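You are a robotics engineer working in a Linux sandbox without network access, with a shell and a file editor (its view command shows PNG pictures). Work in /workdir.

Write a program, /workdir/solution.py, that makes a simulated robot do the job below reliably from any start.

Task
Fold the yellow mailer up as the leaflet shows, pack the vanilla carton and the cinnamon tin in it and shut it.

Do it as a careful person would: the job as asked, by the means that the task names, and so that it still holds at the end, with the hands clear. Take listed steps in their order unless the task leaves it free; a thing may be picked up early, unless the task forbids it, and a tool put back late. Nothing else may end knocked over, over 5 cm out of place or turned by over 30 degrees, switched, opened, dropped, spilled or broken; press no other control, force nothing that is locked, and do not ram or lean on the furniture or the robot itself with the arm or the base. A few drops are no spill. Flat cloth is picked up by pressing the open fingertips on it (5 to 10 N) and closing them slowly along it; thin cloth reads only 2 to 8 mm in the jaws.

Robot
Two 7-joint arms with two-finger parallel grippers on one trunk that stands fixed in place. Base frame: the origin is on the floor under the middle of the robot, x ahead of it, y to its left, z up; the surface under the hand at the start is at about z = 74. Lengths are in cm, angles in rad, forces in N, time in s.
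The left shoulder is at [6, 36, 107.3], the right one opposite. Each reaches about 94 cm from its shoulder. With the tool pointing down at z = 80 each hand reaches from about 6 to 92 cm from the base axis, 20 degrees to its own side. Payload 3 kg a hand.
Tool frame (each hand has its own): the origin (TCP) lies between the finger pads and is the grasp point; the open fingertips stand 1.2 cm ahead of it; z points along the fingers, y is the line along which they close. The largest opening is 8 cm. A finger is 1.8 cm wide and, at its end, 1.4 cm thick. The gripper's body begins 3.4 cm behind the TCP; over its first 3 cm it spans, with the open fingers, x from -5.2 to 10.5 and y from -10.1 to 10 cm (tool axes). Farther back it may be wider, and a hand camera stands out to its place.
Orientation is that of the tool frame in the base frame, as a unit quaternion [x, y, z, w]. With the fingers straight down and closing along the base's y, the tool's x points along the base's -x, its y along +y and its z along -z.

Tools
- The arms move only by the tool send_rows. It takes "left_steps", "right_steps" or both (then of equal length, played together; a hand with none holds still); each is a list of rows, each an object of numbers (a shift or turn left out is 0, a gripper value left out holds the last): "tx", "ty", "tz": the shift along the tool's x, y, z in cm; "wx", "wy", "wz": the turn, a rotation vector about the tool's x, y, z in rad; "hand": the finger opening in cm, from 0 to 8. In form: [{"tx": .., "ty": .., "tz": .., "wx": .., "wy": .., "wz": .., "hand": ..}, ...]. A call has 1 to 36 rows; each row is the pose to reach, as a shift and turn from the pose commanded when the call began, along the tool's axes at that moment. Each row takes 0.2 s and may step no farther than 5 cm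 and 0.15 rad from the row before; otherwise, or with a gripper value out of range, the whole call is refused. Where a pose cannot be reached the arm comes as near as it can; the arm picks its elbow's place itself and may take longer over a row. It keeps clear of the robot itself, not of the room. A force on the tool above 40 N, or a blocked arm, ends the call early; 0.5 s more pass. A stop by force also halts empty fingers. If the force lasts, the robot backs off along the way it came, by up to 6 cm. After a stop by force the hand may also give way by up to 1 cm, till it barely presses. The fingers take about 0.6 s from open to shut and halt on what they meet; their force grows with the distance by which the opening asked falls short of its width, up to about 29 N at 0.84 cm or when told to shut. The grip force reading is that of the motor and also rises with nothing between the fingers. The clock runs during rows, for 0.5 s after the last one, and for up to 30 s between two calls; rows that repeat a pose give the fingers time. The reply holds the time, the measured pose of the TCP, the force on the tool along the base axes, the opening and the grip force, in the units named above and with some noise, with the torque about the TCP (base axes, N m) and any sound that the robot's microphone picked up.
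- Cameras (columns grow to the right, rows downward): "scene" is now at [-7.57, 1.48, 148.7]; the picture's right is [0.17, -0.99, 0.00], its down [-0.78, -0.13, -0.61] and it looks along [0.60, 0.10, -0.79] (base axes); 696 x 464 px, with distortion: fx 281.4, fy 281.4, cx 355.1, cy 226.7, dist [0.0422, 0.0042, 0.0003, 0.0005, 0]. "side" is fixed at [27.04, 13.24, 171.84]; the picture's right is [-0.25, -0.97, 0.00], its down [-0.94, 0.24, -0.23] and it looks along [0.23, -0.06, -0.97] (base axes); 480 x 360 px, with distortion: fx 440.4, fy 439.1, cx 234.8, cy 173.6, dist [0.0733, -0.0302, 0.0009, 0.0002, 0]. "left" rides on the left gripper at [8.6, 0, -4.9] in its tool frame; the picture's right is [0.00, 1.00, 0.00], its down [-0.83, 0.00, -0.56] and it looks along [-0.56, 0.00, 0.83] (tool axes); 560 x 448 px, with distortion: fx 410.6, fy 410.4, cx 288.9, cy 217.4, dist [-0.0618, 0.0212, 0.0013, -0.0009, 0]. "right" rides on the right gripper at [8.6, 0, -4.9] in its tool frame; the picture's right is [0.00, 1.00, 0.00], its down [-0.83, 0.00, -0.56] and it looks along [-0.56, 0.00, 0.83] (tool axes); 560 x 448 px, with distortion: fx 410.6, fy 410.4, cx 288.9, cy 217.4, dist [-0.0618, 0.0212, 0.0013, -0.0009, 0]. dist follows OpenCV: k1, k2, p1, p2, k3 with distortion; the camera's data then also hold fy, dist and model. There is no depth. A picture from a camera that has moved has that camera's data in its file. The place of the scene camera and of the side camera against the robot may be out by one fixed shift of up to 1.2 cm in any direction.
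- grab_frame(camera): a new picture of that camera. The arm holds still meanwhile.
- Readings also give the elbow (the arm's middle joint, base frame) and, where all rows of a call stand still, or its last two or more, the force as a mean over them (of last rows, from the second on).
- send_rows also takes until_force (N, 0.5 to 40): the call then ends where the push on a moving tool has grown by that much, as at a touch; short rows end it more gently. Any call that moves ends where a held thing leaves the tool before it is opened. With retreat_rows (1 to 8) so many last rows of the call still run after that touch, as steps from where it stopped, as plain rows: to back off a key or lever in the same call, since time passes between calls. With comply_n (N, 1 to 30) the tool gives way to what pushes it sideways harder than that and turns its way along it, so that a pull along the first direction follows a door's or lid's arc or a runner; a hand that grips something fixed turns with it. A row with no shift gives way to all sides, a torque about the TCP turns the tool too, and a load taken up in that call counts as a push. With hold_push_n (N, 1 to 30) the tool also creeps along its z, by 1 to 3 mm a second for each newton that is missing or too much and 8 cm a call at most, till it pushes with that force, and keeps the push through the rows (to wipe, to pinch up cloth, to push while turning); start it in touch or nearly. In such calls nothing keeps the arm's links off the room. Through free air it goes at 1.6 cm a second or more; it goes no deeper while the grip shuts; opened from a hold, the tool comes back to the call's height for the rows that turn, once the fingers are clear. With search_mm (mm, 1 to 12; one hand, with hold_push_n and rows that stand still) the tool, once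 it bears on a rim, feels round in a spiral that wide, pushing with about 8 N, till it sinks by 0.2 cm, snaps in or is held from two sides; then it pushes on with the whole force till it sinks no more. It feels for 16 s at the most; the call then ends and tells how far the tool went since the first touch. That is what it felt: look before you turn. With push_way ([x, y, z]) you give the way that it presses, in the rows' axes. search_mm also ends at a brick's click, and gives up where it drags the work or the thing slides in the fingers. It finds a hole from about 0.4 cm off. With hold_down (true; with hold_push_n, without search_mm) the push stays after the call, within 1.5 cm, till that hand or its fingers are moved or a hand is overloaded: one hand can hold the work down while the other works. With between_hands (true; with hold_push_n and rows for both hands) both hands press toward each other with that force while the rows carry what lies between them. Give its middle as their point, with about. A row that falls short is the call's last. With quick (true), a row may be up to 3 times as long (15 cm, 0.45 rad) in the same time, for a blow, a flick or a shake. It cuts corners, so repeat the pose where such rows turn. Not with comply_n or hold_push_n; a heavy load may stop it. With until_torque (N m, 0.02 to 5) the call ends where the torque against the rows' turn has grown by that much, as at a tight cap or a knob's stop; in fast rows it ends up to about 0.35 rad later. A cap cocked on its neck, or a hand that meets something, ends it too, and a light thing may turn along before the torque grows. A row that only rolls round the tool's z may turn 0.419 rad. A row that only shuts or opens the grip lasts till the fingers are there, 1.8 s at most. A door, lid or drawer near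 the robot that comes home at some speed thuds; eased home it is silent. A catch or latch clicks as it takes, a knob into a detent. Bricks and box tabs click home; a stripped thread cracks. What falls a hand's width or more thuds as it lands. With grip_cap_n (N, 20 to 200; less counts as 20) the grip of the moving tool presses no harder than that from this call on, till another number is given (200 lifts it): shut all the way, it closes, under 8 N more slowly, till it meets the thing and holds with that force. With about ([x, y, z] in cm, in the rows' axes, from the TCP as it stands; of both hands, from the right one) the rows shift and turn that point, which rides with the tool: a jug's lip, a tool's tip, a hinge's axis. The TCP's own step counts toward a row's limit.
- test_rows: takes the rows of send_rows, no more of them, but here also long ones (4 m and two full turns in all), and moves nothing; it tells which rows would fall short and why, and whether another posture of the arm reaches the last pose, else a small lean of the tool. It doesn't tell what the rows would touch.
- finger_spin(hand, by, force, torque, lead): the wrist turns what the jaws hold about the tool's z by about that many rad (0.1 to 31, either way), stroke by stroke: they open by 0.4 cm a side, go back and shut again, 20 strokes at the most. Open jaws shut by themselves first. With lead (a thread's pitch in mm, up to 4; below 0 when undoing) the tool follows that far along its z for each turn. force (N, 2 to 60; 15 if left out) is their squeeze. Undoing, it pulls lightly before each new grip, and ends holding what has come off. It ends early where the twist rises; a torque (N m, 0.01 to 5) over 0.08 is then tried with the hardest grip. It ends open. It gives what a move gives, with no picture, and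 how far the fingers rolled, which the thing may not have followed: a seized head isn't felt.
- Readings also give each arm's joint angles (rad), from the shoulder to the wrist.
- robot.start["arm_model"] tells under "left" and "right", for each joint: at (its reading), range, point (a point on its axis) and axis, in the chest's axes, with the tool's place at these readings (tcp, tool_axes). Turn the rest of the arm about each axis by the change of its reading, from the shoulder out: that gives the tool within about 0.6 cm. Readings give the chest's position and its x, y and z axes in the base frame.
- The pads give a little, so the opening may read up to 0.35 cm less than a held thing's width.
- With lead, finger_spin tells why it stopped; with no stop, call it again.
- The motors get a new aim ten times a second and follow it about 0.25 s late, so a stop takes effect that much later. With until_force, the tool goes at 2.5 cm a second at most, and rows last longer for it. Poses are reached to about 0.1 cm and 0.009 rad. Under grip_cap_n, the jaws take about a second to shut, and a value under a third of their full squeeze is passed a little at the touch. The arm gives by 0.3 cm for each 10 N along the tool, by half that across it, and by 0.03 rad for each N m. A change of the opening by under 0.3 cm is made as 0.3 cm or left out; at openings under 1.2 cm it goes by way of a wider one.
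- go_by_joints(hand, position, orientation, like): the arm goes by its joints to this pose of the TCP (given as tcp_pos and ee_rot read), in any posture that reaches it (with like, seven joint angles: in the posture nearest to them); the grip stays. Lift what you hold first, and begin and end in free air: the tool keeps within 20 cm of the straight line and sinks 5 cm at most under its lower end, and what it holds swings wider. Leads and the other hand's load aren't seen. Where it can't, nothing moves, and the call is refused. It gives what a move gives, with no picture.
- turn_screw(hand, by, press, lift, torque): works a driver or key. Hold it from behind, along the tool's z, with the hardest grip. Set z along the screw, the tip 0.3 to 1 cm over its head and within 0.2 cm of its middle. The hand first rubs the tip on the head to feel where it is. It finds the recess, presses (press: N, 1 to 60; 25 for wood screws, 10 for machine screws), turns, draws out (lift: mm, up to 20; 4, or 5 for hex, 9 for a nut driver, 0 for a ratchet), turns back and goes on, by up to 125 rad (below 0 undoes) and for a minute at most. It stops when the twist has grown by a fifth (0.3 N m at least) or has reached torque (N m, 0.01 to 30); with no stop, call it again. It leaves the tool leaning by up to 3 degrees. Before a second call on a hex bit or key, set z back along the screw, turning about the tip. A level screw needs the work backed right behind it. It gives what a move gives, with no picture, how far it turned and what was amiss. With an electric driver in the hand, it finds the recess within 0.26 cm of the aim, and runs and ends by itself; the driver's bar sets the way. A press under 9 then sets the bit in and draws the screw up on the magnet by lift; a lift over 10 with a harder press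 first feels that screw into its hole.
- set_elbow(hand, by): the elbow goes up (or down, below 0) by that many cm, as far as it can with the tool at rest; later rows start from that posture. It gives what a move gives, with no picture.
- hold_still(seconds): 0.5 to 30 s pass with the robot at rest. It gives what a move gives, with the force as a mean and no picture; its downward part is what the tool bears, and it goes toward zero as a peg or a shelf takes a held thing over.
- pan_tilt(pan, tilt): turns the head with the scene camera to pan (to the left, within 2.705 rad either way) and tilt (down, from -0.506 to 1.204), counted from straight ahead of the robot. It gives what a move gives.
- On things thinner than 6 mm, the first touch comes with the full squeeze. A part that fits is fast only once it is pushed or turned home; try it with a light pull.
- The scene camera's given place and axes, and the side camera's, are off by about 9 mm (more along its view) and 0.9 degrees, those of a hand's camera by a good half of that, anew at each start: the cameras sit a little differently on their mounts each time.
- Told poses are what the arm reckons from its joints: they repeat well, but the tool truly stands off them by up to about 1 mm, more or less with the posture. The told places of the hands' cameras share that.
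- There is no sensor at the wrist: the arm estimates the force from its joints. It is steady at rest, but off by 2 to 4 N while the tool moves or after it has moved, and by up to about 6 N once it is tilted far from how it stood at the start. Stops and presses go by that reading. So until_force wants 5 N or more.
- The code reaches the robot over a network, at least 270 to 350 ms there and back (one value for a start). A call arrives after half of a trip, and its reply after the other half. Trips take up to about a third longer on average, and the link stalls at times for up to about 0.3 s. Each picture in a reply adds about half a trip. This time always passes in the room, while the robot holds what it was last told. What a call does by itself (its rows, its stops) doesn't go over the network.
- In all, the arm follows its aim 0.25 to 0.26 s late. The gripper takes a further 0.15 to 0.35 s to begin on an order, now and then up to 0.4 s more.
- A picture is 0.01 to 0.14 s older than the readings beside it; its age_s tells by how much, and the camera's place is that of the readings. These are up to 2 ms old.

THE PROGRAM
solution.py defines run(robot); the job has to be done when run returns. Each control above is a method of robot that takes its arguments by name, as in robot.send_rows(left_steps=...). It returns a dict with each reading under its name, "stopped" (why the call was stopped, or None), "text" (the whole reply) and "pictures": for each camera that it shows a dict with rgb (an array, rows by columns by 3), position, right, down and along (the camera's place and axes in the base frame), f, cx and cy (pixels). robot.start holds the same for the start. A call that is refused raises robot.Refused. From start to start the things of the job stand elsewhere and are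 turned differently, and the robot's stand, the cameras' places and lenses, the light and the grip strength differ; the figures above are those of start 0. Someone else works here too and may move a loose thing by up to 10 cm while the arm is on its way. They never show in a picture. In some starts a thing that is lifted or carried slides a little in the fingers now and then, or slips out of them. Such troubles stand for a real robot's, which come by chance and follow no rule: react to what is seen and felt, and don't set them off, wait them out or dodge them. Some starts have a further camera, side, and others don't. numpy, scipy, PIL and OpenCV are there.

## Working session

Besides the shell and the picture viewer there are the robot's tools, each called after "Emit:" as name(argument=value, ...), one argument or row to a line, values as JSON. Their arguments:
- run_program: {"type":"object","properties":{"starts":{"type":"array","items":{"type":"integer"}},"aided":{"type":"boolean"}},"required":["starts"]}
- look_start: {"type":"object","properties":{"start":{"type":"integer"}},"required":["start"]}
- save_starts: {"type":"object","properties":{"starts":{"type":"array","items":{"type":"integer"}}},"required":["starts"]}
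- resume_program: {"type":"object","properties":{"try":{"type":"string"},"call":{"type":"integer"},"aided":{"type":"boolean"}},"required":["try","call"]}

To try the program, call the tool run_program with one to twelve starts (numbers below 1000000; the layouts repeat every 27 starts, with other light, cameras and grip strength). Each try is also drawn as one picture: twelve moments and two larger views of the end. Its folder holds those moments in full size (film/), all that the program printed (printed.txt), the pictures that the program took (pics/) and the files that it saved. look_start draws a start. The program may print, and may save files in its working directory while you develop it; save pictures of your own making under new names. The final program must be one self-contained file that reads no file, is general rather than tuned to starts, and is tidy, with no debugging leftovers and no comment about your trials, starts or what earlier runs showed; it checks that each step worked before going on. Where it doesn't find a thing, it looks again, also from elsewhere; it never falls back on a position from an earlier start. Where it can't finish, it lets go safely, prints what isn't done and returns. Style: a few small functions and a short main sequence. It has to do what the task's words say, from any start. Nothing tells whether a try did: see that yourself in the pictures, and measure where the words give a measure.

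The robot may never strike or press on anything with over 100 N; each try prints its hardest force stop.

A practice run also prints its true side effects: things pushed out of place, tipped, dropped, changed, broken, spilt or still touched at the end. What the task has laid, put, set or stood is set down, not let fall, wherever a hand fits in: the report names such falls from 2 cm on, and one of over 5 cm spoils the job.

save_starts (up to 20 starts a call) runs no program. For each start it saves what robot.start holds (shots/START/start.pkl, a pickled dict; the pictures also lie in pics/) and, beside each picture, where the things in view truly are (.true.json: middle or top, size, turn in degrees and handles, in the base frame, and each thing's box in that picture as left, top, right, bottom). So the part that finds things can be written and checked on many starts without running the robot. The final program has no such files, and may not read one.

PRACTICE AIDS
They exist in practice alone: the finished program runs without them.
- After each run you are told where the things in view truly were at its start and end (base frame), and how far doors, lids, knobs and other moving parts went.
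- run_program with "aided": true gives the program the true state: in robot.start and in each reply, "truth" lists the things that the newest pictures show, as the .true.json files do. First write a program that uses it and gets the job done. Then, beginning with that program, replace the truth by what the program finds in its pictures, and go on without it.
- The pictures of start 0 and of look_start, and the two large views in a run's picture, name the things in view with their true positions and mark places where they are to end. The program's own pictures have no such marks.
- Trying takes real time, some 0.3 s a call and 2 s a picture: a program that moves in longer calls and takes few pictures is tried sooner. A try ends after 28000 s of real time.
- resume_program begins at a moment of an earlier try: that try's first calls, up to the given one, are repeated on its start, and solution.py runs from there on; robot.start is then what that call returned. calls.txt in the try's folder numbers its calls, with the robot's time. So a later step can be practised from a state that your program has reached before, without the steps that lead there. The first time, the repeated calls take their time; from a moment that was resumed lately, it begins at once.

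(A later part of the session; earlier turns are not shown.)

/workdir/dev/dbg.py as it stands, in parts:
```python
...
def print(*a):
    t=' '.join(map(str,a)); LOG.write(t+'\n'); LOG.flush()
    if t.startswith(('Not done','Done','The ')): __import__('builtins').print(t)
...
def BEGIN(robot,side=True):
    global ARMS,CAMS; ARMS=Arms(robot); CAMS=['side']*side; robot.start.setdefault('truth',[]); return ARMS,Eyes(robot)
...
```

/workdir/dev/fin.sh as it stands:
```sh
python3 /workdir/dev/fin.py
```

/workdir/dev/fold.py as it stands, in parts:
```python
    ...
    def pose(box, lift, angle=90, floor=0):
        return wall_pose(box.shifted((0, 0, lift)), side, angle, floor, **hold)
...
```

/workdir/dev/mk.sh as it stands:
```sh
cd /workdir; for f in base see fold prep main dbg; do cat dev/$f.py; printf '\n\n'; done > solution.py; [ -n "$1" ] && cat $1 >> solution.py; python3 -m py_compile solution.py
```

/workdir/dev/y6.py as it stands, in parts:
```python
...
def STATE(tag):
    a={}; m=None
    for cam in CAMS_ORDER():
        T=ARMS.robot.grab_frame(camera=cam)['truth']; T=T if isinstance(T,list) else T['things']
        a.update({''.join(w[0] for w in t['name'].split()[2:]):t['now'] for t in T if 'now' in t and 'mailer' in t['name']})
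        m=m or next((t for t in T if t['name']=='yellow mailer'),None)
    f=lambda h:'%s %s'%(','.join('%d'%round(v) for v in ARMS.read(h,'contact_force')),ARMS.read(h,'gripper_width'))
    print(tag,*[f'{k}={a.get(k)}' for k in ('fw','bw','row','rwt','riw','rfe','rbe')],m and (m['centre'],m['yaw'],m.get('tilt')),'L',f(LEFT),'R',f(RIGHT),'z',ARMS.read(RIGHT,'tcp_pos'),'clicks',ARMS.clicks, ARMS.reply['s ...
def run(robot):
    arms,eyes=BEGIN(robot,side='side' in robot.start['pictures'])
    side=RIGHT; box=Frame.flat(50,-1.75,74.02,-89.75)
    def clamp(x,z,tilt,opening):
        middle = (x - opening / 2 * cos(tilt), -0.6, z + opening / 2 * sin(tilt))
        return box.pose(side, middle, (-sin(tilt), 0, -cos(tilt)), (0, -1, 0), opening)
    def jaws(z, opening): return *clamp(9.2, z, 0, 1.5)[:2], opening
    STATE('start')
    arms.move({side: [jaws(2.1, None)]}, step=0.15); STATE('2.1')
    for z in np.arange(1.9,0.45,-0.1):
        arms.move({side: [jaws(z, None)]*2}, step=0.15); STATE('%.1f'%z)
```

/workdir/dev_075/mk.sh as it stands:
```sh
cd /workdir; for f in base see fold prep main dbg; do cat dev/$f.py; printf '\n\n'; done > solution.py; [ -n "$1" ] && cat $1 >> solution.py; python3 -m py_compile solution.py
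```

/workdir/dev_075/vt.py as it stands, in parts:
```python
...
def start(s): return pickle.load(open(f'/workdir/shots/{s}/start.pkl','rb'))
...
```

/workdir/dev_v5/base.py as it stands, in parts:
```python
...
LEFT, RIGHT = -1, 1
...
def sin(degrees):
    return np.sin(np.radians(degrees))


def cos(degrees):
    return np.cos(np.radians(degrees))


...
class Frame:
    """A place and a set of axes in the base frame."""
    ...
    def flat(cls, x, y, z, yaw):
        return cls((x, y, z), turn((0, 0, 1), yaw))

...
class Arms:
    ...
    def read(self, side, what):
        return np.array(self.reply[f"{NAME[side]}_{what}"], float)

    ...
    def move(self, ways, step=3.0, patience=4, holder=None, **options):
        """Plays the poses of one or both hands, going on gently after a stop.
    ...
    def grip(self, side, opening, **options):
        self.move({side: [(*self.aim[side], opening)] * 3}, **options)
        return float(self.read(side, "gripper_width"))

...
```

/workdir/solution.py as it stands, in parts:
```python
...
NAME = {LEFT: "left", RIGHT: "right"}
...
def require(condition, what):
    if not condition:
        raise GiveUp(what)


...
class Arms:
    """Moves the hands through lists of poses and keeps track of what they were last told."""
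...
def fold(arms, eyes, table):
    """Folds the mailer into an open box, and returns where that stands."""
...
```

Emit:
resume_program(
  try="109_start27021",
  call=169,
  aided=true,
)

```text
start 27021: the program ran to its end; ended at 419 s after 33 calls; force stops 0; side effects: gift mailer front is still touched; gift mailer right side is still touched; gift mailer right inner is still touched; gift mailer right roll is still touched; picture: runs/115_start27021/film.png
truly, at the start (base frame, cm): yellow mailer middle [55.2, -2.6, 74.1], turned -46.0 degrees; vanilla carton middle [51.3, 21.6, 74.8], turned -65.0 degrees; yellow mailer inside top [55.5, -2.3, 74.3], turned -46.0 degrees; cinnamon tin middle [57.6, -30.6, 74.8], turned -93.0 degrees; yellow mailer left lid wing middle [60.4, 16.0, 74.1], turned to 0.0 degrees (shut 90.0, open 0.0); shredding drum middle [52.5, -49.5, 79.5], turned -90.0 degrees; heat dial middle [65.5, 43.5, 74.8], turned -90.0 degrees; yellow mailer left back ear middle [53.6, 11.0, 74.1], turned to 0.0 degrees (shut 90.0, open 0.0); yellow mailer tuck flap middle [72.8, 14.3, 74.1], turned to -0.0 degrees (shut 90.0, open 0.0); hinge pin middle [55.7, 46.5, 74.8], turned -90.0 degrees; yellow mailer lid middle [67.1, 8.9, 74.1], turned to -0.0 degrees (shut 90.0, open 0.0); yellow mailer right front ear middle [56.8, -16.1, 74.1], turned to -0.0 degrees (shut 90.0, open 0.0); grater housing middle [62.5, -49.0, 79.0], turned -90.0 degrees; yellow dish middle [42.0, -49.0, 76.1], turned -90.0 degrees; yellow mailer back wall middle [61.2, 3.2, 74.1], turned to -0.0 degrees (shut 90.0, open 0.0); yellow mailer left inner wall middle [42.5, 10.7, 74.1], turned to 0.0 degrees (shut 90.0, open 0.0)
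truly, at the end (base frame, cm): yellow mailer middle [50.3, -1.6, 74.2], turned -89.0 degrees; vanilla carton middle [67.3, 27.0, 74.8], turned -1.0 degrees; yellow mailer inside top [50.7, -1.6, 74.3], turned -89.0 degrees; cinnamon tin middle [67.0, -25.0, 74.8], turned 180.0 degrees; yellow mailer right outer wall middle [50.4, -10.4, 77.1], turned to 90.3 degrees (shut 90.0, open 0.0); yellow mailer right inner wall middle [50.4, -9.7, 77.2], turned to 93.3 degrees (shut 90.0, open 0.0); yellow mailer right front ear middle [47.4, -10.1, 76.9], turned to 89.8 degrees (shut 90.0, open 0.0); yellow mailer right wall top middle [50.4, -10.0, 80.1], turned to 87.1 degrees (shut 90.0, open 0.0); yellow mailer left front ear middle [44.7, 9.2, 77.0], turned to -1.4 degrees (shut 90.0, open 0.0); yellow mailer right back ear middle [53.5, -10.0, 77.1], turned to 89.8 degrees (shut 90.0, open 0.0); yellow mailer left outer wall middle [50.1, 10.2, 74.2], turned to 0.9 degrees (shut 90.0, open 0.0); yellow mailer front wall middle [44.9, -1.6, 77.1], turned to 90.9 degrees (shut 90.0, open 0.0); yellow mailer left wall top middle [50.1, 13.5, 74.3], turned to 0.2 degrees (shut 90.0, open 0.0); yellow mailer back wall middle [55.8, -1.5, 77.1], turned to 87.7 degrees (shut 90.0, open 0.0); yellow mailer right lid wing middle [56.1, -11.4, 85.3], turned to 1.4 degrees (shut 90.0, open 0.0); yellow mailer left inner wall middle [50.0, 16.7, 74.4], turned to 0.0 degrees (shut 90.0, open 0.0)
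truly, parts that move: yellow mailer left lid wing turns from 90 (shut) to 0 (open) degrees: 0 at the start, 0 to 0 on the way, 0 at the end; yellow mailer left back ear turns from 90 (shut) to 0 (open) degrees: 0 at the start, 0 to 81 on the way, 75.1 at the end; yellow mailer tuck flap turns from 90 (shut) to 0 (open) degrees: -0 at the start, -0 to -0 on the way, -0 at the end; yellow mailer lid turns from 90 (shut) to 0 (open) degrees: -0 at the start, -0 to 1.1 on the way, 1.1 at the end; yellow mailer right front ear turns from 90 (shut) to 0 (open) degrees: -0 at the start, -0 to 90 on the way, 89.8 at the end; yellow mailer back wall turns from 90 (shut) to 0 (open) degrees: -0 at the start, -0 to 87.7 on the way, 87.7 at the end; yellow mailer left inner wall turns from 90 (shut) to 0 (open) degrees: 0 at the start, 0 to 0 on the way, 0 at the end; yellow mailer left front ear turns from 90 (shut) to 0 (open) degrees: -1.4 at the start, -1.4 to -1.4 on the way, -1.4 at the end
```

```bash
cd /workdir; cp dev/final_v6.py solution.py; cat runs/115_start27021/log.txt
```

```text
start fw=90.5 bw=83.8 row=90.0 rwt=70.4 riw=109.6 rfe=89.5 rbe=89.5 ([50.2, -1.8, 74.5], -90.0, 2) L -2,3,4 0.28 R 4,-4,-4 0.95 z [ 49.4  -10.21  78.41] clicks 0 None
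2.1 fw=90.4 bw=83.8 row=90.4 rwt=72.5 riw=107.6 rfe=90.0 rbe=90.0 ([50.3, -1.7, 74.2], -90.0, 0) L -1,3,2 0.28 R -3,-6,8 0.93 z [ 49.53 -10.15  77.82] clicks 0 None
1.9 fw=90.4 bw=83.8 row=90.4 rwt=77.4 riw=102.9 rfe=90.0 rbe=90.0 ([50.3, -1.6, 74.2], -90.0, 0) L -1,3,1 0.28 R -4,-6,11 0.95 z [ 49.51 -10.16  77.74] clicks 0 None
  ~ 396.5 heard: click, click
1.8 fw=90.7 bw=86.7 row=90.4 rwt=79.6 riw=100.8 rfe=90.0 rbe=90.0 ([50.3, -1.6, 74.2], -90.0, 0) L -1,3,2 0.28 R -2,-7,13 0.95 z [ 49.51 -10.14  77.69] clicks 2 None
1.7 fw=90.7 bw=86.9 row=90.4 rwt=79.6 riw=100.8 rfe=90.0 rbe=90.0 ([50.3, -1.6, 74.2], -89.0, 0) L 0,3,2 0.28 R -2,-7,14 0.96 z [ 49.54 -10.12  77.63] clicks 2 None
1.6 fw=90.8 bw=87.1 row=90.4 rwt=79.6 riw=100.8 rfe=90.0 rbe=90.0 ([50.3, -1.6, 74.2], -89.0, 0) L 0,3,2 0.28 R -1,-7,13 0.96 z [ 49.55 -10.12  77.53] clicks 2 None
1.5 fw=90.8 bw=87.2 row=90.4 rwt=79.6 riw=100.8 rfe=90.0 rbe=90.0 ([50.3, -1.6, 74.2], -89.0, 0) L -1,3,2 0.28 R -1,-6,13 0.95 z [ 49.56 -10.12  77.4 ] clicks 2 None
1.4 fw=90.8 bw=87.2 row=90.4 rwt=79.6 riw=100.8 rfe=90.0 rbe=90.0 ([50.3, -1.6, 74.2], -89.0, 0) L -1,3,2 0.28 R 0,-6,12 0.95 z [ 49.57 -10.12  77.36] clicks 2 None
1.3 fw=90.8 bw=87.3 row=90.4 rwt=79.6 riw=100.8 rfe=89.9 rbe=89.9 ([50.3, -1.6, 74.2], -89.0, 0) L 0,3,2 0.28 R 0,-7,13 0.95 z [ 49.59 -10.13  77.21] clicks 2 None
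1.2 fw=90.8 bw=87.4 row=90.3 rwt=79.6 riw=100.7 rfe=89.8 rbe=89.8 ([50.3, -1.6, 74.2], -89.0, 0) L 0,3,2 0.28 R 0,-6,13 0.95 z [ 49.58 -10.13  77.15] clicks 2 None
1.1 fw=90.9 bw=87.4 row=90.3 rwt=79.6 riw=100.7 rfe=89.8 rbe=89.8 ([50.3, -1.6, 74.2], -89.0, 0) L 0,2,2 0.28 R 0,-6,13 0.95 z [ 49.59 -10.11  77.03] clicks 2 None
1.0 fw=90.9 bw=87.5 row=90.3 rwt=79.6 riw=100.7 rfe=89.8 rbe=89.8 ([50.3, -1.6, 74.2], -89.0, 0) L 0,2,2 0.28 R 0,-6,13 0.95 z [ 49.59 -10.13  76.94] clicks 2 None
0.9 fw=90.9 bw=87.5 row=90.3 rwt=79.6 riw=100.7 rfe=89.8 rbe=89.8 ([50.3, -1.6, 74.2], -89.0, 0) L -2,4,2 0.28 R 0,-6,12 0.95 z [ 49.6  -10.1   76.88] clicks 2 None
0.8 fw=90.9 bw=87.6 row=90.4 rwt=80.0 riw=100.4 rfe=90.0 rbe=90.0 ([50.3, -1.6, 74.2], -89.0, 0) L -1,3,2 0.28 R 1,-6,13 0.95 z [ 49.61 -10.09  76.87] clicks 2 None
0.7 fw=90.9 bw=87.6 row=90.4 rwt=81.2 riw=99.1 rfe=90.0 rbe=90.0 ([50.3, -1.6, 74.2], -89.0, 0) L 0,3,2 0.28 R -2,-8,18 0.95 z [ 49.62 -10.08  76.86] clicks 2 None
0.6 fw=90.9 bw=87.6 row=90.4 rwt=83.3 riw=97.1 rfe=90.0 rbe=90.0 ([50.3, -1.6, 74.2], -89.0, 0) L 0,3,2 0.28 R 1,-8,22 0.96 z [ 49.63 -10.07  76.84] clicks 2 None
0.5 fw=90.9 bw=87.7 row=90.3 rwt=86.6 riw=93.9 rfe=89.8 rbe=89.8 ([50.3, -1.6, 74.2], -89.0, 0) L -2,5,2 0.28 R 1,-6,21 0.96 z [ 49.65 -10.07  76.8 ] clicks 2 None
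```

```bash
cd /workdir; python3 - <<'EOF'
import glob,re
import numpy as np
for d in sorted(glob.glob('runs/10[79]_start*')+glob.glob('runs/10[0-6]_start*')):
    try: L=[l.split() for l in open(d+'/calls.txt')]
    except: continue
    L=[l for l in L if l and l[0].isdigit()]
    if len(L)<200 and '27021' not in d: continue
    t=np.array([float(l[1]) for l in L]); k=[l[3] for l in L]; dt=np.diff(t,prepend=0)
    # roll starts: go back from long patterns
    out=[]
    for i in range(100,len(L)-8):
        if all(x=='send_rows' for x in k[i:i+7]) and 3.2<dt[i]<3.8 and 2.1<dt[i+1]<3.0 and 1.2<dt[i+2]<1.9 and 2.6<dt[i+3]<3.2 and 3.6<dt[i-1]<4.6:
            j=i+4; s=[]
            while j<len(L) and k[j]=='send_rows': s.append('%.1f'%dt[j]); j+=1
            out.append(' '.join(s))
    print(d[5:],' | '.join(out))
EOF
```

```text
100_start13500 
100_start13501 1.3 1.5 2.9 4.4 2.4 2.1 2.8 2.9
100_start13503 
100_start13505 
100_start13506 
100_start13508 2.2 1.2 2.8 4.3 3.3 2.0 2.7 2.1
100_start13510 1.1 1.6 2.8 4.2 2.4 2.0 2.6 2.2
100_start13513 1.8 1.7 2.8 4.3 2.8 2.1 3.4 2.1
100_start13517 1.3 1.4 2.9 4.7 2.2 2.1 2.6 2.8
100_start13520 
100_start13523 
100_start13526 1.8 1.2 3.0 4.2 2.4 2.1 3.0 2.8
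101_start13500 1.7 1.4 2.9 4.2 2.5 2.0 2.7 2.6 | 1.0 1.6 2.9 4.2 2.9 2.0 2.6 2.3
102_start13502 
102_start13504 1.6 1.4 2.8 4.2 2.7 2.0 2.8 2.0 | 1.8 1.3 2.8 4.2 1.8 2.9 4.2 1.6 2.0 2.6 2.2
102_start13507 1.9 1.3 2.8 4.2 1.8 2.1 2.7 2.0
102_start13509 1.1 1.4 2.9 4.2 2.9 2.0 2.7 2.1
102_start13511 1.3 1.3 2.8 4.2 2.8 2.0 2.6 2.0
102_start13512 1.2 1.5 2.8 4.3 2.8 2.1 2.6 2.1
102_start13514 
102_start13515 1.7 1.4 2.9 4.2 2.4 2.1 2.7 2.0 | 1.2 1.5 2.8 4.2 2.8 2.1 2.8 2.8
102_start13516 1.2 1.6 3.0 4.3 2.9 2.0 2.7 2.1
102_start13518 1.8 1.5 2.9 4.3 2.3 2.2 2.7 2.1
102_start13521 
102_start13525 1.6 2.8 4.3 2.8 2.0 2.7 2.8
107_start27000 
107_start27002 1.7 1.6 2.8 4.3 2.9 2.1 2.7 2.1 | 1.1 1.4 2.9 4.3 2.8 2.1 2.6 2.1
107_start27003 1.6 1.5 2.8 4.3 2.6 2.1 2.6 2.8
107_start27005 1.9 1.4 2.8 4.3 2.4 2.1 2.8 2.3
107_start27008 
107_start27011 
107_start27014 1.4 1.2 2.9 4.3 2.8 2.1 2.8 2.2
107_start27017 
107_start27019 1.7 1.5 2.9 4.3 2.3 2.1 2.9 2.0 | 1.5 1.2 2.9 4.3 1.8 2.1 2.7 2.8
107_start27022 
107_start27024 1.6 2.8 4.2 2.3 2.0 2.8 2.0
107_start27026 
109_start27001 1.7 1.9 2.8 4.3 2.7 2.0 2.8 2.8
109_start27004 
109_start27006 1.8 1.4 2.8 4.2 2.5 2.0 2.6 2.2
109_start27007 1.6 2.9 4.3 2.1 2.0 2.7 2.5
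109_start27009 
109_start27010 1.7 1.5 2.8 4.2 2.7 2.1 2.6 2.2
109_start27012 1.7 1.5 2.9 4.3 2.8 2.1 2.7 1.9 | 1.8 1.5 2.9 4.3 2.3 2.1 3.4 2.3
109_start27013 1.8 1.5 2.9 4.3 2.8 2.1 2.7 2.0
109_start27016 
109_start27020 1.6 1.5 2.8 4.2 1.8 2.1 2.6 2.2
109_start27021 1.6 2.8 4.1 1.4 1.8 2.8 4.2 1.8 2.8 4.2 1.8 2.9 4.2 1.8 2.8 4.1 1.8 2.8 4.3 1.4 1.6 1.8 8.0 1.7 1.6 8.0
109_start27023 
```

```bash
cd /workdir; python3 - <<'EOF'
s=open('dev/y5.py').read()
s=s[:s.index('def run(robot):')]+'''def run(robot):
    arms,eyes=BEGIN(robot,side='side' in robot.start['pictures'])
    side=RIGHT; box=Frame.flat(50,-1.75,74.02-0.11,-89.75)
    def clamp(x,z,tilt,opening):
        middle = (x - opening / 2 * cos(tilt), -0.6, z + opening / 2 * sin(tilt))
        return box.pose(side, middle, (-sin(tilt), 0, -cos(tilt)), (0, -1, 0), opening)
    def jaws(z, opening): return *clamp(9.2, z, 0, 1.5)[:2], opening
    arms.move({side: [jaws(2.3, None)]}, step=0.15); STATE('2.3')
    arms.grip(side,1.5); STATE('loose')
    box=Frame.flat(50,-1.75,74.02,-89.75)
    for z in (1.8,1.6,1.4,1.2,1.0,0.8,0.6,0.4,0.3):
        arms.move({side: [jaws(z, None)]*2}, step=0.15); STATE('%.1f'%z)
    arms.grip(side, 3)
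    arms.move({side: [clamp(10.25, 1.8, -4, 3), clamp(10.25, 1.0, -4, 3)]}, step=0.3); STATE('second')
    arms.move({side: [clamp(10.25, 2.5, -4, 3), clamp(10, 9, 0, 3), clamp(20, 16, 0, 3)]}); STATE('off')
'''
open('dev/y6.py','w').write(s)
EOF
sh dev/mk.sh dev/y6.py
```

```text
(no output)
```

Emit:
resume_program(
  try="109_start27021",
  call=169,
  aided=true,
)

```text
start 27021: the program ran to its end; ended at 421 s after 27 calls; force stops 0; side effects: gift mailer front is still touched; picture: runs/116_start27021/film.png
truly, at the start (base frame, cm): yellow mailer middle [55.2, -2.6, 74.1], turned -46.0 degrees; vanilla carton middle [51.3, 21.6, 74.8], turned -65.0 degrees; yellow mailer inside top [55.5, -2.3, 74.3], turned -46.0 degrees; cinnamon tin middle [57.6, -30.6, 74.8], turned -93.0 degrees; yellow mailer left lid wing middle [60.4, 16.0, 74.1], turned to 0.0 degrees (shut 90.0, open 0.0); shredding drum middle [52.5, -49.5, 79.5], turned -90.0 degrees; heat dial middle [65.5, 43.5, 74.8], turned -90.0 degrees; yellow mailer left back ear middle [53.6, 11.0, 74.1], turned to 0.0 degrees (shut 90.0, open 0.0); yellow mailer tuck flap middle [72.8, 14.3, 74.1], turned to -0.0 degrees (shut 90.0, open 0.0); hinge pin middle [55.7, 46.5, 74.8], turned -90.0 degrees; yellow mailer lid middle [67.1, 8.9, 74.1], turned to -0.0 degrees (shut 90.0, open 0.0); yellow mailer right front ear middle [56.8, -16.1, 74.1], turned to -0.0 degrees (shut 90.0, open 0.0); grater housing middle [62.5, -49.0, 79.0], turned -90.0 degrees; yellow dish middle [42.0, -49.0, 76.1], turned -90.0 degrees; yellow mailer back wall middle [61.2, 3.2, 74.1], turned to -0.0 degrees (shut 90.0, open 0.0); yellow mailer left inner wall middle [42.5, 10.7, 74.1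], turned to 0.0 degrees (shut 90.0, open 0.0)
truly, at the end (base frame, cm): yellow mailer middle [50.2, -1.8, 74.2], turned -90.0 degrees; vanilla carton middle [67.3, 27.0, 74.8], turned -1.0 degrees; yellow mailer inside top [50.6, -1.8, 74.3], turned -90.0 degrees; cinnamon tin middle [67.0, -25.0, 74.8], turned 180.0 degrees; yellow mailer left front ear middle [44.7, 9.1, 77.0], turned to -1.4 degrees (shut 90.0, open 0.0); yellow mailer left outer wall middle [50.1, 10.0, 74.2], turned to 0.8 degrees (shut 90.0, open 0.0); yellow mailer front wall middle [44.9, -1.8, 77.2], turned to 90.9 degrees (shut 90.0, open 0.0); yellow mailer left wall top middle [50.1, 13.3, 74.3], turned to 0.1 degrees (shut 90.0, open 0.0); yellow mailer left inner wall middle [50.1, 16.6, 74.3], turned to 0.0 degrees (shut 90.0, open 0.0); yellow mailer right lid wing middle [56.0, -11.6, 85.3], turned to 1.4 degrees (shut 90.0, open 0.0); yellow mailer back wall middle [55.7, -1.7, 77.1], turned to 87.7 degrees (shut 90.0, open 0.0); yellow mailer left lid wing middle [55.9, 8.1, 85.3], turned to 0.8 degrees (shut 90.0, open 0.0); yellow mailer right wall top middle [50.3, -10.3, 80.1], turned to 89.2 degrees (shut 90.0, open 0.0); yellow mailer lid middle [56.0, -1.7, 85.3], turned to 1.1 degrees (shut 90.0, open 0.0); yellow mailer right front ear middle [47.3, -10.3, 77.0], turned to 89.5 degrees (shut 90.0, open 0.0); yellow mailer right inner wall middle [50.3, -9.9, 77.2], turned to 90.1 degrees (shut 90.0, open 0.0)
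truly, parts that move: yellow mailer left lid wing turns from 90 (shut) to 0 (open) degrees: 0 at the start, 0 to 0.8 on the way, 0.8 at the end; yellow mailer left back ear turns from 90 (shut) to 0 (open) degrees: 0 at the start, 0 to 0 on the way, 0 at the end; yellow mailer tuck flap turns from 90 (shut) to 0 (open) degrees: -0 at the start, -0 to 0.9 on the way, 0.9 at the end; yellow mailer lid turns from 90 (shut) to 0 (open) degrees: -0 at the start, -0 to 1.1 on the way, 1.1 at the end; yellow mailer right front ear turns from 90 (shut) to 0 (open) degrees: -0 at the start, -0 to 90 on the way, 89.5 at the end; yellow mailer back wall turns from 90 (shut) to 0 (open) degrees: -0 at the start, -0 to 87.7 on the way, 87.7 at the end; yellow mailer left inner wall turns from 90 (shut) to 0 (open) degrees: 0 at the start, 0 to 0 on the way, 0 at the end; yellow mailer right inner wall turns from 90 (shut) to 0 (open) degrees: 109.6 at the start, 90.1 to 109.6 on the way, 90.1 at the end
```

```bash
cd /workdir; cp dev/final_v6.py solution.py; cat runs/116_start27021/log.txt
```

```text
2.3 fw=90.4 bw=83.8 row=90.4 rwt=None riw=108.2 rfe=90.0 rbe=None ([50.3, -1.6, 74.2], -90.0, 0) L -1,3,2 0.28 R 1,-6,5 0.93 z [ 49.52 -10.15  77.83] clicks 0 None
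loose fw=90.3 bw=83.1 row=89.7 rwt=None riw=103.4 rfe=89.5 rbe=None ([50.2, -1.8, 74.3], -90.0, 1) L -2,-2,3 0.28 R 2,-1,0 1.54 z [ 49.51 -10.01  77.63] clicks 0 None
1.8 fw=90.3 bw=83.1 row=89.7 rwt=None riw=103.0 rfe=89.5 rbe=None ([50.2, -1.8, 74.3], -90.0, 1) L -2,-2,3 0.28 R 1,0,-1 1.54 z [ 49.48 -10.05  77.2 ] clicks 0 None
1.6 fw=90.3 bw=83.1 row=89.6 rwt=None riw=101.5 rfe=89.5 rbe=None ([50.2, -1.8, 74.3], -90.0, 1) L -2,-2,3 0.28 R 0,0,-2 1.54 z [ 49.48 -10.07  77.08] clicks 0 None
  ~ 400.6 heard: click, click
1.4 fw=90.6 bw=87.5 row=89.6 rwt=None riw=98.5 rfe=89.5 rbe=None ([50.2, -1.8, 74.2], -90.0, 0) L -1,-2,1 0.28 R -1,0,0 1.54 z [ 49.47 -10.06  76.93] clicks 2 None
1.2 fw=90.7 bw=87.6 row=89.7 rwt=None riw=98.5 rfe=89.5 rbe=None ([50.2, -1.8, 74.2], -90.0, 0) L -1,-2,1 0.28 R -2,0,3 1.54 z [ 49.46 -10.04  76.89] clicks 2 None
1.0 fw=90.8 bw=87.6 row=90.3 rwt=None riw=98.4 rfe=89.8 rbe=None ([50.2, -1.8, 74.2], -90.0, 0) L 0,-2,1 0.28 R -3,0,9 1.55 z [49.45 -9.97 76.86] clicks 2 None
0.8 fw=90.8 bw=87.6 row=90.2 rwt=None riw=94.2 rfe=89.7 rbe=None ([50.2, -1.7, 74.2], -90.0, 0) L 0,-2,1 0.28 R -4,-1,12 1.56 z [49.47 -9.95 76.79] clicks 2 None
0.6 fw=90.8 bw=87.6 row=90.3 rwt=None riw=90.9 rfe=89.8 rbe=None ([50.2, -1.7, 74.2], -90.0, 0) L 0,-2,1 0.28 R -5,-1,16 1.57 z [49.48 -9.93 76.76] clicks 2 None
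0.4 fw=90.8 bw=87.6 row=90.4 rwt=None riw=90.7 rfe=90.0 rbe=None ([50.2, -1.7, 74.2], -89.0, 0) L 1,-2,1 0.28 R -6,-2,22 1.58 z [49.5  -9.91 76.75] clicks 2 None
0.3 fw=90.8 bw=87.6 row=90.4 rwt=None riw=90.6 rfe=90.0 rbe=None ([50.3, -1.7, 74.2], -89.0, 0) L 1,-1,1 0.28 R -7,-3,25 1.58 z [49.52 -9.9  76.75] clicks 2 None
second fw=91.0 bw=87.7 row=90.3 rwt=None riw=90.1 rfe=89.8 rbe=None ([50.2, -1.7, 74.2], -90.0, 0) L -1,-2,1 0.28 R -1,-2,9 2.95 z [ 49.52 -10.19  76.79] clicks 2 None
off fw=90.9 bw=87.7 row=None rwt=89.2 riw=90.1 rfe=89.5 rbe=None ([50.2, -1.8, 74.2], -90.0, 0) L -1,-2,2 0.28 R 2,0,-1 2.95 z [ 49.51 -20.13  91.38] clicks 2 None
```

```bash
cd /workdir; grep -n -A28 "^def roll_inner_wall" dev/fold.py; cat dev/fin.py
```

```text
161:def roll_inner_wall(arms, box, side):
162-    """One finger keeps the outer wall upright while the other rolls the inner wall over and down.
163-
164-    The jaws shut as they rise, so that the wall's two tabs slide along the floor; the palm then presses them home."""
165-    clicks = arms.clicks
166-
167-    def clamp(x, z, tilt, opening):
168-        middle = (x - opening / 2 * cos(tilt), -0.6, z + opening / 2 * sin(tilt))
169-        return box.pose(side, middle, (-sin(tilt), 0, -cos(tilt)), (0, -1, 0), opening)
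170-
171-    def jaws(z, opening):
172-        return *clamp(9.2, z, 0, 1.5)[:2], opening
173-    arms.move({side: [clamp(28, 14, 50, 0), clamp(24, 6, 50, 0), clamp(19, 5.5, 50, 0)]}); DBG('behind')
174-    arms.move({side: [clamp(14.5, 5.0, 52, 6), clamp(9.2, 5.0, 52, 6)]}, step=1); DBG('45')
175-    arms.move({side: [clamp(9.1, 4.8, t, np.interp(t, (20, 52), (4.5, 6))) for t in sweep(52, 20)]}); DBG('90')
176-    arms.move({side: [clamp(9.1, 2.6, 0, 4.3)]}, step=1); DBG('135')
177-    arms.move({side: [clamp(9.35, 2.9, -10, 4.3)] + [clamp(9.35, 2.7, -10, w) for w in sweep(4.3, 1.9, 0.3)]}); DBG('170')
178-    for squeeze in (0.8, 0.7, 0.6, 0.7, 0.5, 0.3):
179-        arms.move({side: [jaws(2.4, 1.9)] * 3}, step=0.5)
180-        arms.move({side: [jaws(3.3, squeeze)] * 2}, step=0.1); DBG('squeezed')
181-        if arms.read(side, "gripper_width") < 1.04:
182-            arms.move({side: [jaws(1.0, None)] * 2}, step=0.15); DBG('pressed')
183-        if arms.clicks >= clicks + 2:
184-            break
185-    arms.grip(side, 3)
186-    arms.move({side: [clamp(10.25, 1.8, -4, 3), clamp(10.25, 1.0, -4, 3)]}, step=0.3); DBG('seated')
187-    arms.move({side: [clamp(10.25, 2.5, -4, 3), clamp(10, 9, 0, 3), clamp(20, 16, 0, 3)]})
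188-    arms.rest(side); DBG('out', box)
189-    require(arms.clicks >= clicks + 2, f"the tabs of the {NAME[side]} wall did not click into their slots")
import re
out=[]
for f in 'base see fold prep main'.split():
    t=open(f'/workdir/dev/{f}.py').read().rstrip('\n')
    lines=[l for l in t.split('\n') if not l.endswith('# DEV')]
    out.append('\n'.join(re.sub(r"; (DBG|SHOT|SAVE)\(.*$",'',l) for l in lines))
t='\n\n\n'.join(out)+'\n'
assert not re.search(r'DBG|SHOT|SAVE|DEV|ARMS|truth|pickle|open\(',t)
open('/workdir/solution.py','w').write(t); compile(t,'s','exec')
for i,l in enumerate(t.split('\n')):
    if len(l)>120: print(i+1,len(l),l.strip()[:70])
for n in set(re.findall(r'\b[A-Za-z_]\w+\b',t)):
    if len(re.findall(r'\b'+n+r'\b',t))==1 and re.search(r'(def |class |^|, )'+n+r'\b(\(|:| =|,.* = )',t,re.M) and (n.isupper() or 'def '+n in t): print('unused',n)
print(t.count('\n'),'lines')
```

```bash
cd /workdir; cp -r dev dev_v6 2>/dev/null; python3 - <<'EOF'
p='dev/fold.py'; s=open(p).read()
old=s[s.index("    The jaws shut as they rise, so that the wall's two tabs"):s.index("    def clamp(x, z, tilt, opening):\n        middle = (x - opening / 2 * cos(tilt), -0.6")]
new='''    The jaws shut as they rise, so that the wall's two tabs slide along the floor, and then draw them into their slots.
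    If the tabs stick, the jaws loosen and the palm presses them home."""
    clicks = arms.clicks

    def locked():
        return arms.clicks >= clicks + 2

'''
s=s.replace(old,new)
s=s.replace("for squeeze in (0.8, 0.7, 0.6, 0.7, 0.5, 0.3):","for squeeze in (0.8, 0.7, 0.6, 0.8, 0.7, 0.5):")
s=s.replace("""DBG('pressed')
        if arms.clicks >= clicks + 2:
            break
""","""DBG('pressed')
            if not locked():
                arms.move({side: [jaws(1.0, 1.5)] * 3 + [jaws(0.5, None)] * 2}, step=0.1); DBG('palm')
        if locked():
            break
""")
s=s.replace('require(arms.clicks >= clicks + 2, f"the tabs','require(locked(), f"the tabs')
open(p,'w').write(s)
EOF
sh dev/fin.sh; cp solution.py dev/final_v7.py; diff dev/final_v6.py dev/final_v7.py
cat > dev/y8.py <<'EOF'
import sys
_send=Arms._send
def send(self,ways,options):
    r=_send(self,ways,options); q=self.reply
    f=sys._getframe(1); nm=[]
    while f and f.f_code.co_name!='run': nm.append(f.f_code.co_name); f=f.f_back
    if 'roll_inner_wall' in nm:
        h=NAME[list(ways)[0]]
        print('ROLL',h,q['t'],q[h+'_tcp_pos'][2],q[h+'_gripper_width'],q[h+'_contact_force'],self.clicks,[l[:60] for l in q['text'].split('\n') if 'heard' in l or 'stopped' in l])
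    return r
Arms._send=send
_b=fold_left_side
def fold_left_side(*a):
    _b(*a); raise SystemExit
_run=run
def run(robot):
    try: _run(robot)
    except SystemExit: pass
EOF
sh dev/mk.sh dev/y8.py; sed -i 's/arms.move({side: \[jaws(1.0, None)\] \* 2}, step=0.15)/arms.move({side: [jaws(2.6, None)] * 2}, step=0.15)/' solution.py; grep -n "jaws(2.6, None)" solution.py
```

```text
unused run
1406 lines
701c701,702
<     The jaws shut as they rise, so that the wall's two tabs slide along the floor; the palm then presses them home."""
---
>     The jaws shut as they rise, so that the wall's two tabs slide along the floor, and then draw them into their slots.
>     If the tabs stick, the jaws loosen and the palm presses them home."""
703a705,707
>     def locked():
>         return arms.clicks >= clicks + 2
> 
715c719
<     for squeeze in (0.8, 0.7, 0.6, 0.7, 0.5, 0.3):
---
>     for squeeze in (0.8, 0.7, 0.6, 0.8, 0.7, 0.5):
720c724,726
<         if arms.clicks >= clicks + 2:
---
>             if not locked():
>                 arms.move({side: [jaws(1.0, 1.5)] * 3 + [jaws(0.5, None)] * 2}, step=0.1)
>         if locked():
726c732
<     require(arms.clicks >= clicks + 2, f"the tabs of the {NAME[side]} wall did not click into their slots")
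---
>     require(locked(), f"the tabs of the {NAME[side]} wall did not click into their slots")
729:            arms.move({side: [jaws(2.6, None)] * 2}, step=0.15); DBG('pressed')
```

Emit:
run_program(
  starts=[27021,13504,27016],
)

```text
start 27021: the program ran to its end; ended at 597 s after 247 calls; force stops 0; side effects: none; picture: runs/117_start27021/film.png
truly, at the start (base frame, cm): yellow mailer middle [55.2, -2.6, 74.1], turned -46.0 degrees; vanilla carton middle [51.3, 21.6, 74.8], turned -65.0 degrees; yellow mailer inside top [55.5, -2.3, 74.3], turned -46.0 degrees; cinnamon tin middle [57.6, -30.6, 74.8], turned -93.0 degrees; yellow mailer left lid wing middle [60.4, 16.0, 74.1], turned to 0.0 degrees (shut 90.0, open 0.0); shredding drum middle [52.5, -49.5, 79.5], turned -90.0 degrees; heat dial middle [65.5, 43.5, 74.8], turned -90.0 degrees; yellow mailer left back ear middle [53.6, 11.0, 74.1], turned to 0.0 degrees (shut 90.0, open 0.0); yellow mailer tuck flap middle [72.8, 14.3, 74.1], turned to -0.0 degrees (shut 90.0, open 0.0); hinge pin middle [55.7, 46.5, 74.8], turned -90.0 degrees; yellow mailer lid middle [67.1, 8.9, 74.1], turned to -0.0 degrees (shut 90.0, open 0.0); yellow mailer right front ear middle [56.8, -16.1, 74.1], turned to -0.0 degrees (shut 90.0, open 0.0); grater housing middle [62.5, -49.0, 79.0], turned -90.0 degrees; yellow dish middle [42.0, -49.0, 76.1], turned -90.0 degrees; yellow mailer back wall middle [61.2, 3.2, 74.1], turned to -0.0 degrees (shut 90.0, open 0.0); yellow mailer left inner wall middle [42.5, 10.7, 74.1], turned to 0.0 degrees (shut 90.0, open 0.0)
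truly, at the end (base frame, cm): yellow mailer middle [50.0, -2.0, 74.1], turned -90.0 degrees; vanilla carton middle [67.2, 27.0, 74.8], turned 1.0 degrees; yellow mailer inside top [50.4, -2.0, 74.3], turned -90.0 degrees; cinnamon tin middle [67.1, -25.1, 74.8], turned -180.0 degrees; grater housing middle [62.5, -49.0, 79.0], turned -90.0 degrees; shredding drum middle [52.5, -49.5, 79.5], turned -90.0 degrees; heat dial middle [65.5, 43.5, 74.8], turned -90.0 degrees; hinge pin middle [55.7, 46.5, 74.8], turned -90.0 degrees; drip tray middle [56.7, 56.0, 75.0], turned -90.0 degrees; overflow ring middle [72.0, 53.5, 74.5], turned -90.0 degrees; yellow dish middle [42.0, -49.0, 76.1], turned -90.0 degrees; yellow mailer right lid wing middle [55.4, -11.9, 85.3], turned to 1.3 degrees (shut 90.0, open 0.0); grater column middle [43.5, -61.0, 77.7], turned -90.0 degrees; yellow mailer left lid wing middle [55.4, 7.9, 85.3], turned to 0.9 degrees (shut 90.0, open 0.0); yellow mailer right wall top middle [50.0, -10.5, 80.0], turned to 91.9 degrees (shut 90.0, open 0.0); grater base middle [58.5, -68.0, 76.0], turned -90.0 degrees
truly, parts that move: yellow mailer left lid wing turns from 90 (shut) to 0 (open) degrees: 0 at the start, 0 to 1 on the way, 0.9 at the end; yellow mailer left back ear turns from 90 (shut) to 0 (open) degrees: 0 at the start, -0.6 to 152.7 on the way, 90 at the end; yellow mailer tuck flap turns from 90 (shut) to 0 (open) degrees: -0 at the start, -0 to 0.9 on the way, 0.8 at the end; yellow mailer lid turns from 90 (shut) to 0 (open) degrees: -0 at the start, -0 to 2.7 on the way, 1 at the end; yellow mailer right front ear turns from 90 (shut) to 0 (open) degrees: -0 at the start, -0 to 161.7 on the way, 89.5 at the end; yellow mailer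 back wall turns from 90 (shut) to 0 (open) degrees: -0 at the start, -0 to 137.4 on the way, 89.4 at the end; yellow mailer left inner wall turns from 90 (shut) to 0 (open) degrees: 0 at the start, 0 to 100.6 on the way, 87.8 at the end; yellow mailer right inner wall turns from 90 (shut) to 0 (open) degrees: 0 at the start, 0 to 111.7 on the way, 87.4 at the end

start 13504: the program ran to its end; ended at 557 s after 221 calls; force stops 0; side effects: none; picture: runs/117_start13504/film.png
truly, at the start (base frame, cm): yellow mailer middle [46.6, -12.7, 74.1], turned -140.0 degrees; vanilla carton middle [41.4, 9.7, 74.8], turned -146.0 degrees; yellow mailer inside top [46.9, -13.0, 74.3], turned -140.0 degrees; cinnamon tin middle [44.8, -48.4, 74.8], turned 31.0 degrees; yellow mailer right lid wing middle [49.7, -31.7, 74.1], turned to 0.0 degrees (shut 90.0, open 0.0); yellow mailer left inner wall middle [60.7, -0.9, 74.1], turned to 0.0 degrees (shut 90.0, open 0.0); yellow mailer right back ear middle [43.5, -25.9, 74.1], turned to 0.0 degrees (shut 90.0, open 0.0); yellow mailer left wall top middle [58.2, -3.0, 74.1], turned to 0.0 degrees (shut 90.0, open 0.0); yellow mailer left outer wall middle [55.7, -5.1, 74.1], turned to -0.0 degrees (shut 90.0, open 0.0); yellow mailer lid middle [57.2, -25.4, 74.1], turned to -0.0 degrees (shut 90.0, open 0.0); yellow mailer tuck flap middle [62.2, -31.4, 74.1], turned to -0.0 degrees (shut 90.0, open 0.0); yellow mailer back wall middle [52.0, -19.1, 74.1], turned to -0.0 degrees (shut 90.0, open 0.0); yellow mailer left front ear middle [49.7, 0.6, 74.1], turned to -0.0 degrees (shut 90.0, open 0.0); yellow mailer right wall top middle [35.0, -22.3, 74.1], turned to -0.0 degrees (shut 90.0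, open 0.0); yellow mailer right outer wall middle [37.6, -20.2, 74.1], turned to -0.0 degrees (shut 90.0, open 0.0); yellow mailer right inner wall middle [32.5, -24.4, 74.1], turned to -0.0 degrees (shut 90.0, open 0.0)
truly, at the end (base frame, cm): yellow mailer middle [50.1, -1.7, 74.1], turned -90.0 degrees; vanilla carton middle [66.9, 21.7, 74.8], turned -180.0 degrees; yellow mailer inside top [50.5, -1.7, 74.3], turned -90.0 degrees; cinnamon tin middle [67.1, -25.4, 74.8], turned 0.0 degrees; hinge pin middle [55.7, 36.5, 74.8], turned -90.0 degrees; drip tray middle [56.7, 46.0, 75.0], turned -90.0 degrees; heat dial middle [65.5, 33.5, 74.8], turned -90.0 degrees; overflow ring middle [72.0, 43.5, 74.5], turned -90.0 degrees; grater housing middle [62.5, -59.0, 79.0], turned -90.0 degrees; shredding drum middle [52.5, -59.5, 79.5], turned -90.0 degrees; yellow mailer right lid wing middle [55.6, -11.6, 85.3], turned to 1.3 degrees (shut 90.0, open 0.0); yellow dish middle [42.0, -59.0, 76.1], turned -90.0 degrees; yellow mailer left lid wing middle [55.7, 8.1, 85.3], turned to 0.7 degrees (shut 90.0, open 0.0); yellow mailer right wall top middle [50.1, -10.3, 80.0], turned to 91.9 degrees (shut 90.0, open 0.0); yellow mailer right back ear middle [53.2, -10.3, 77.0], turned to 89.5 degrees (shut 90.0, open 0.0); yellow mailer right outer wall middle [50.1, -10.6, 77.1], turned to 89.5 degrees (shut 90.0, open 0.0)
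truly, parts that move: yellow mailer right lid wing turns from 90 (shut) to 0 (open) degrees: 0 at the start, 0 to 1.3 on the way, 1.3 at the end; yellow mailer left inner wall turns from 90 (shut) to 0 (open) degrees: 0 at the start, 0 to 107.5 on the way, 87.4 at the end; yellow mailer right back ear turns from 90 (shut) to 0 (open) degrees: 0 at the start, 0 to 149.5 on the way, 89.5 at the end; yellow mailer left wall top turns from 90 (shut) to 0 (open) degrees: 0 at the start, 0 to 99.3 on the way, 91.9 at the end; yellow mailer left outer wall turns from 90 (shut) to 0 (open) degrees: -0 at the start, -2.8 to 90.4 on the way, 89.5 at the end; yellow mailer lid turns from 90 (shut) to 0 (open) degrees: -0 at the start, -0.3 to 1 on the way, -0.2 at the end; yellow mailer tuck flap turns from 90 (shut) to 0 (open) degrees: -0 at the start, -0 to 0.2 on the way, 0.2 at the end; yellow mailer back wall turns from 90 (shut) to 0 (open) degrees: -0 at the start, -0 to 138 on the way, 89.4 at the end

start 27016: the program ran to its end; ended at 621 s after 243 calls; force stops 0; side effects: none; picture: runs/117_start27016/film.png
truly, at the start (base frame, cm): yellow mailer middle [50.0, -2.5, 74.1], turned 23.0 degrees; vanilla carton middle [64.5, 25.5, 74.8], turned 53.0 degrees; yellow mailer inside top [49.8, -2.1, 74.3], turned 23.0 degrees; cinnamon tin middle [60.5, -23.5, 74.8], turned -45.0 degrees; yellow mailer right lid wing middle [52.5, 16.7, 74.1], turned to 0.0 degrees (shut 90.0, open 0.0); yellow mailer right back ear middle [56.7, 9.4, 74.1], turned to 0.0 degrees (shut 90.0, open 0.0); shredding drum middle [52.5, -49.5, 79.5], turned -90.0 degrees; yellow mailer left front ear middle [43.2, -14.3, 74.1], turned to -0.0 degrees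 (shut 90.0, open 0.0); yellow mailer lid middle [43.5, 12.8, 74.1], turned to -0.0 degrees (shut 90.0, open 0.0); yellow mailer front wall middle [53.2, -10.1, 74.1], turned to 0.0 degrees (shut 90.0, open 0.0); grater housing middle [62.5, -49.0, 79.0], turned -90.0 degrees; yellow mailer tuck flap middle [40.4, 19.9, 74.1], turned to -0.0 degrees (shut 90.0, open 0.0); yellow mailer right wall top middle [63.8, 3.5, 74.1], turned to 0.0 degrees (shut 90.0, open 0.0); yellow mailer right inner wall middle [66.8, 4.7, 74.1], turned to 0.0 degrees (shut 90.0, open 0.0); yellow mailer right outer wall middle [60.8, 2.2, 74.1], turned to -0.0 degrees (shut 90.0, open 0.0); yellow mailer back wall middle [46.7, 5.2, 74.1], turned to -0.0 degrees (shut 90.0, open 0.0)
truly, at the end (base frame, cm): yellow mailer middle [50.0, -1.7, 74.1], turned -90.0 degrees; vanilla carton middle [64.5, 25.5, 74.8], turned 53.0 degrees; yellow mailer inside top [50.4, -1.7, 74.3], turned -90.0 degrees; cinnamon tin middle [66.9, -25.0, 74.8], turned -1.0 degrees; grater housing middle [62.5, -49.0, 79.0], turned -90.0 degrees; shredding drum middle [52.5, -49.5, 79.5], turned -90.0 degrees; heat dial middle [65.5, 43.5, 74.8], turned -90.0 degrees; hinge pin middle [55.7, 46.5, 74.8], turned -90.0 degrees; drip tray middle [56.7, 56.0, 75.0], turned -90.0 degrees; overflow ring middle [72.0, 53.5, 74.5], turned -90.0 degrees; yellow dish middle [42.0, -49.0, 76.1], turned -90.0 degrees; yellow mailer right lid wing middle [55.3, -11.6, 85.3], turned to 1.3 degrees (shut 90.0, open 0.0); grater column middle [43.5, -61.0, 77.7], turned -90.0 degrees; yellow mailer left lid wing middle [55.3, 8.1, 85.3], turned to 0.5 degrees (shut 90.0, open 0.0); yellow mailer right wall top middle [50.0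, -10.2, 80.0], turned to 91.6 degrees (shut 90.0, open 0.0); grater base middle [58.5, -68.0, 76.0], turned -90.0 degrees
truly, parts that move: yellow mailer right lid wing turns from 90 (shut) to 0 (open) degrees: 0 at the start, 0 to 1.6 on the way, 1.3 at the end; yellow mailer right back ear turns from 90 (shut) to 0 (open) degrees: 0 at the start, 0 to 149.5 on the way, 89.5 at the end; yellow mailer left front ear turns from 90 (shut) to 0 (open) degrees: -0 at the start, -1.5 to 166.9 on the way, 89.5 at the end; yellow mailer lid turns from 90 (shut) to 0 (open) degrees: -0 at the start, -0 to 1.9 on the way, 1.9 at the end; yellow mailer front wall turns from 90 (shut) to 0 (open) degrees: 0 at the start, -12 to 91 on the way, 90.2 at the end; yellow mailer tuck flap turns from 90 (shut) to 0 (open) degrees: -0 at the start, -0 to 0.3 on the way, 0.3 at the end; yellow mailer right wall top turns from 90 (shut) to 0 (open) degrees: 0 at the start, 0 to 98.3 on the way, 91.6 at the end; yellow mailer right inner wall turns from 90 (shut) to 0 (open) degrees: 0 at the start, 0 to 110.1 on the way, 87.7 at the end
```

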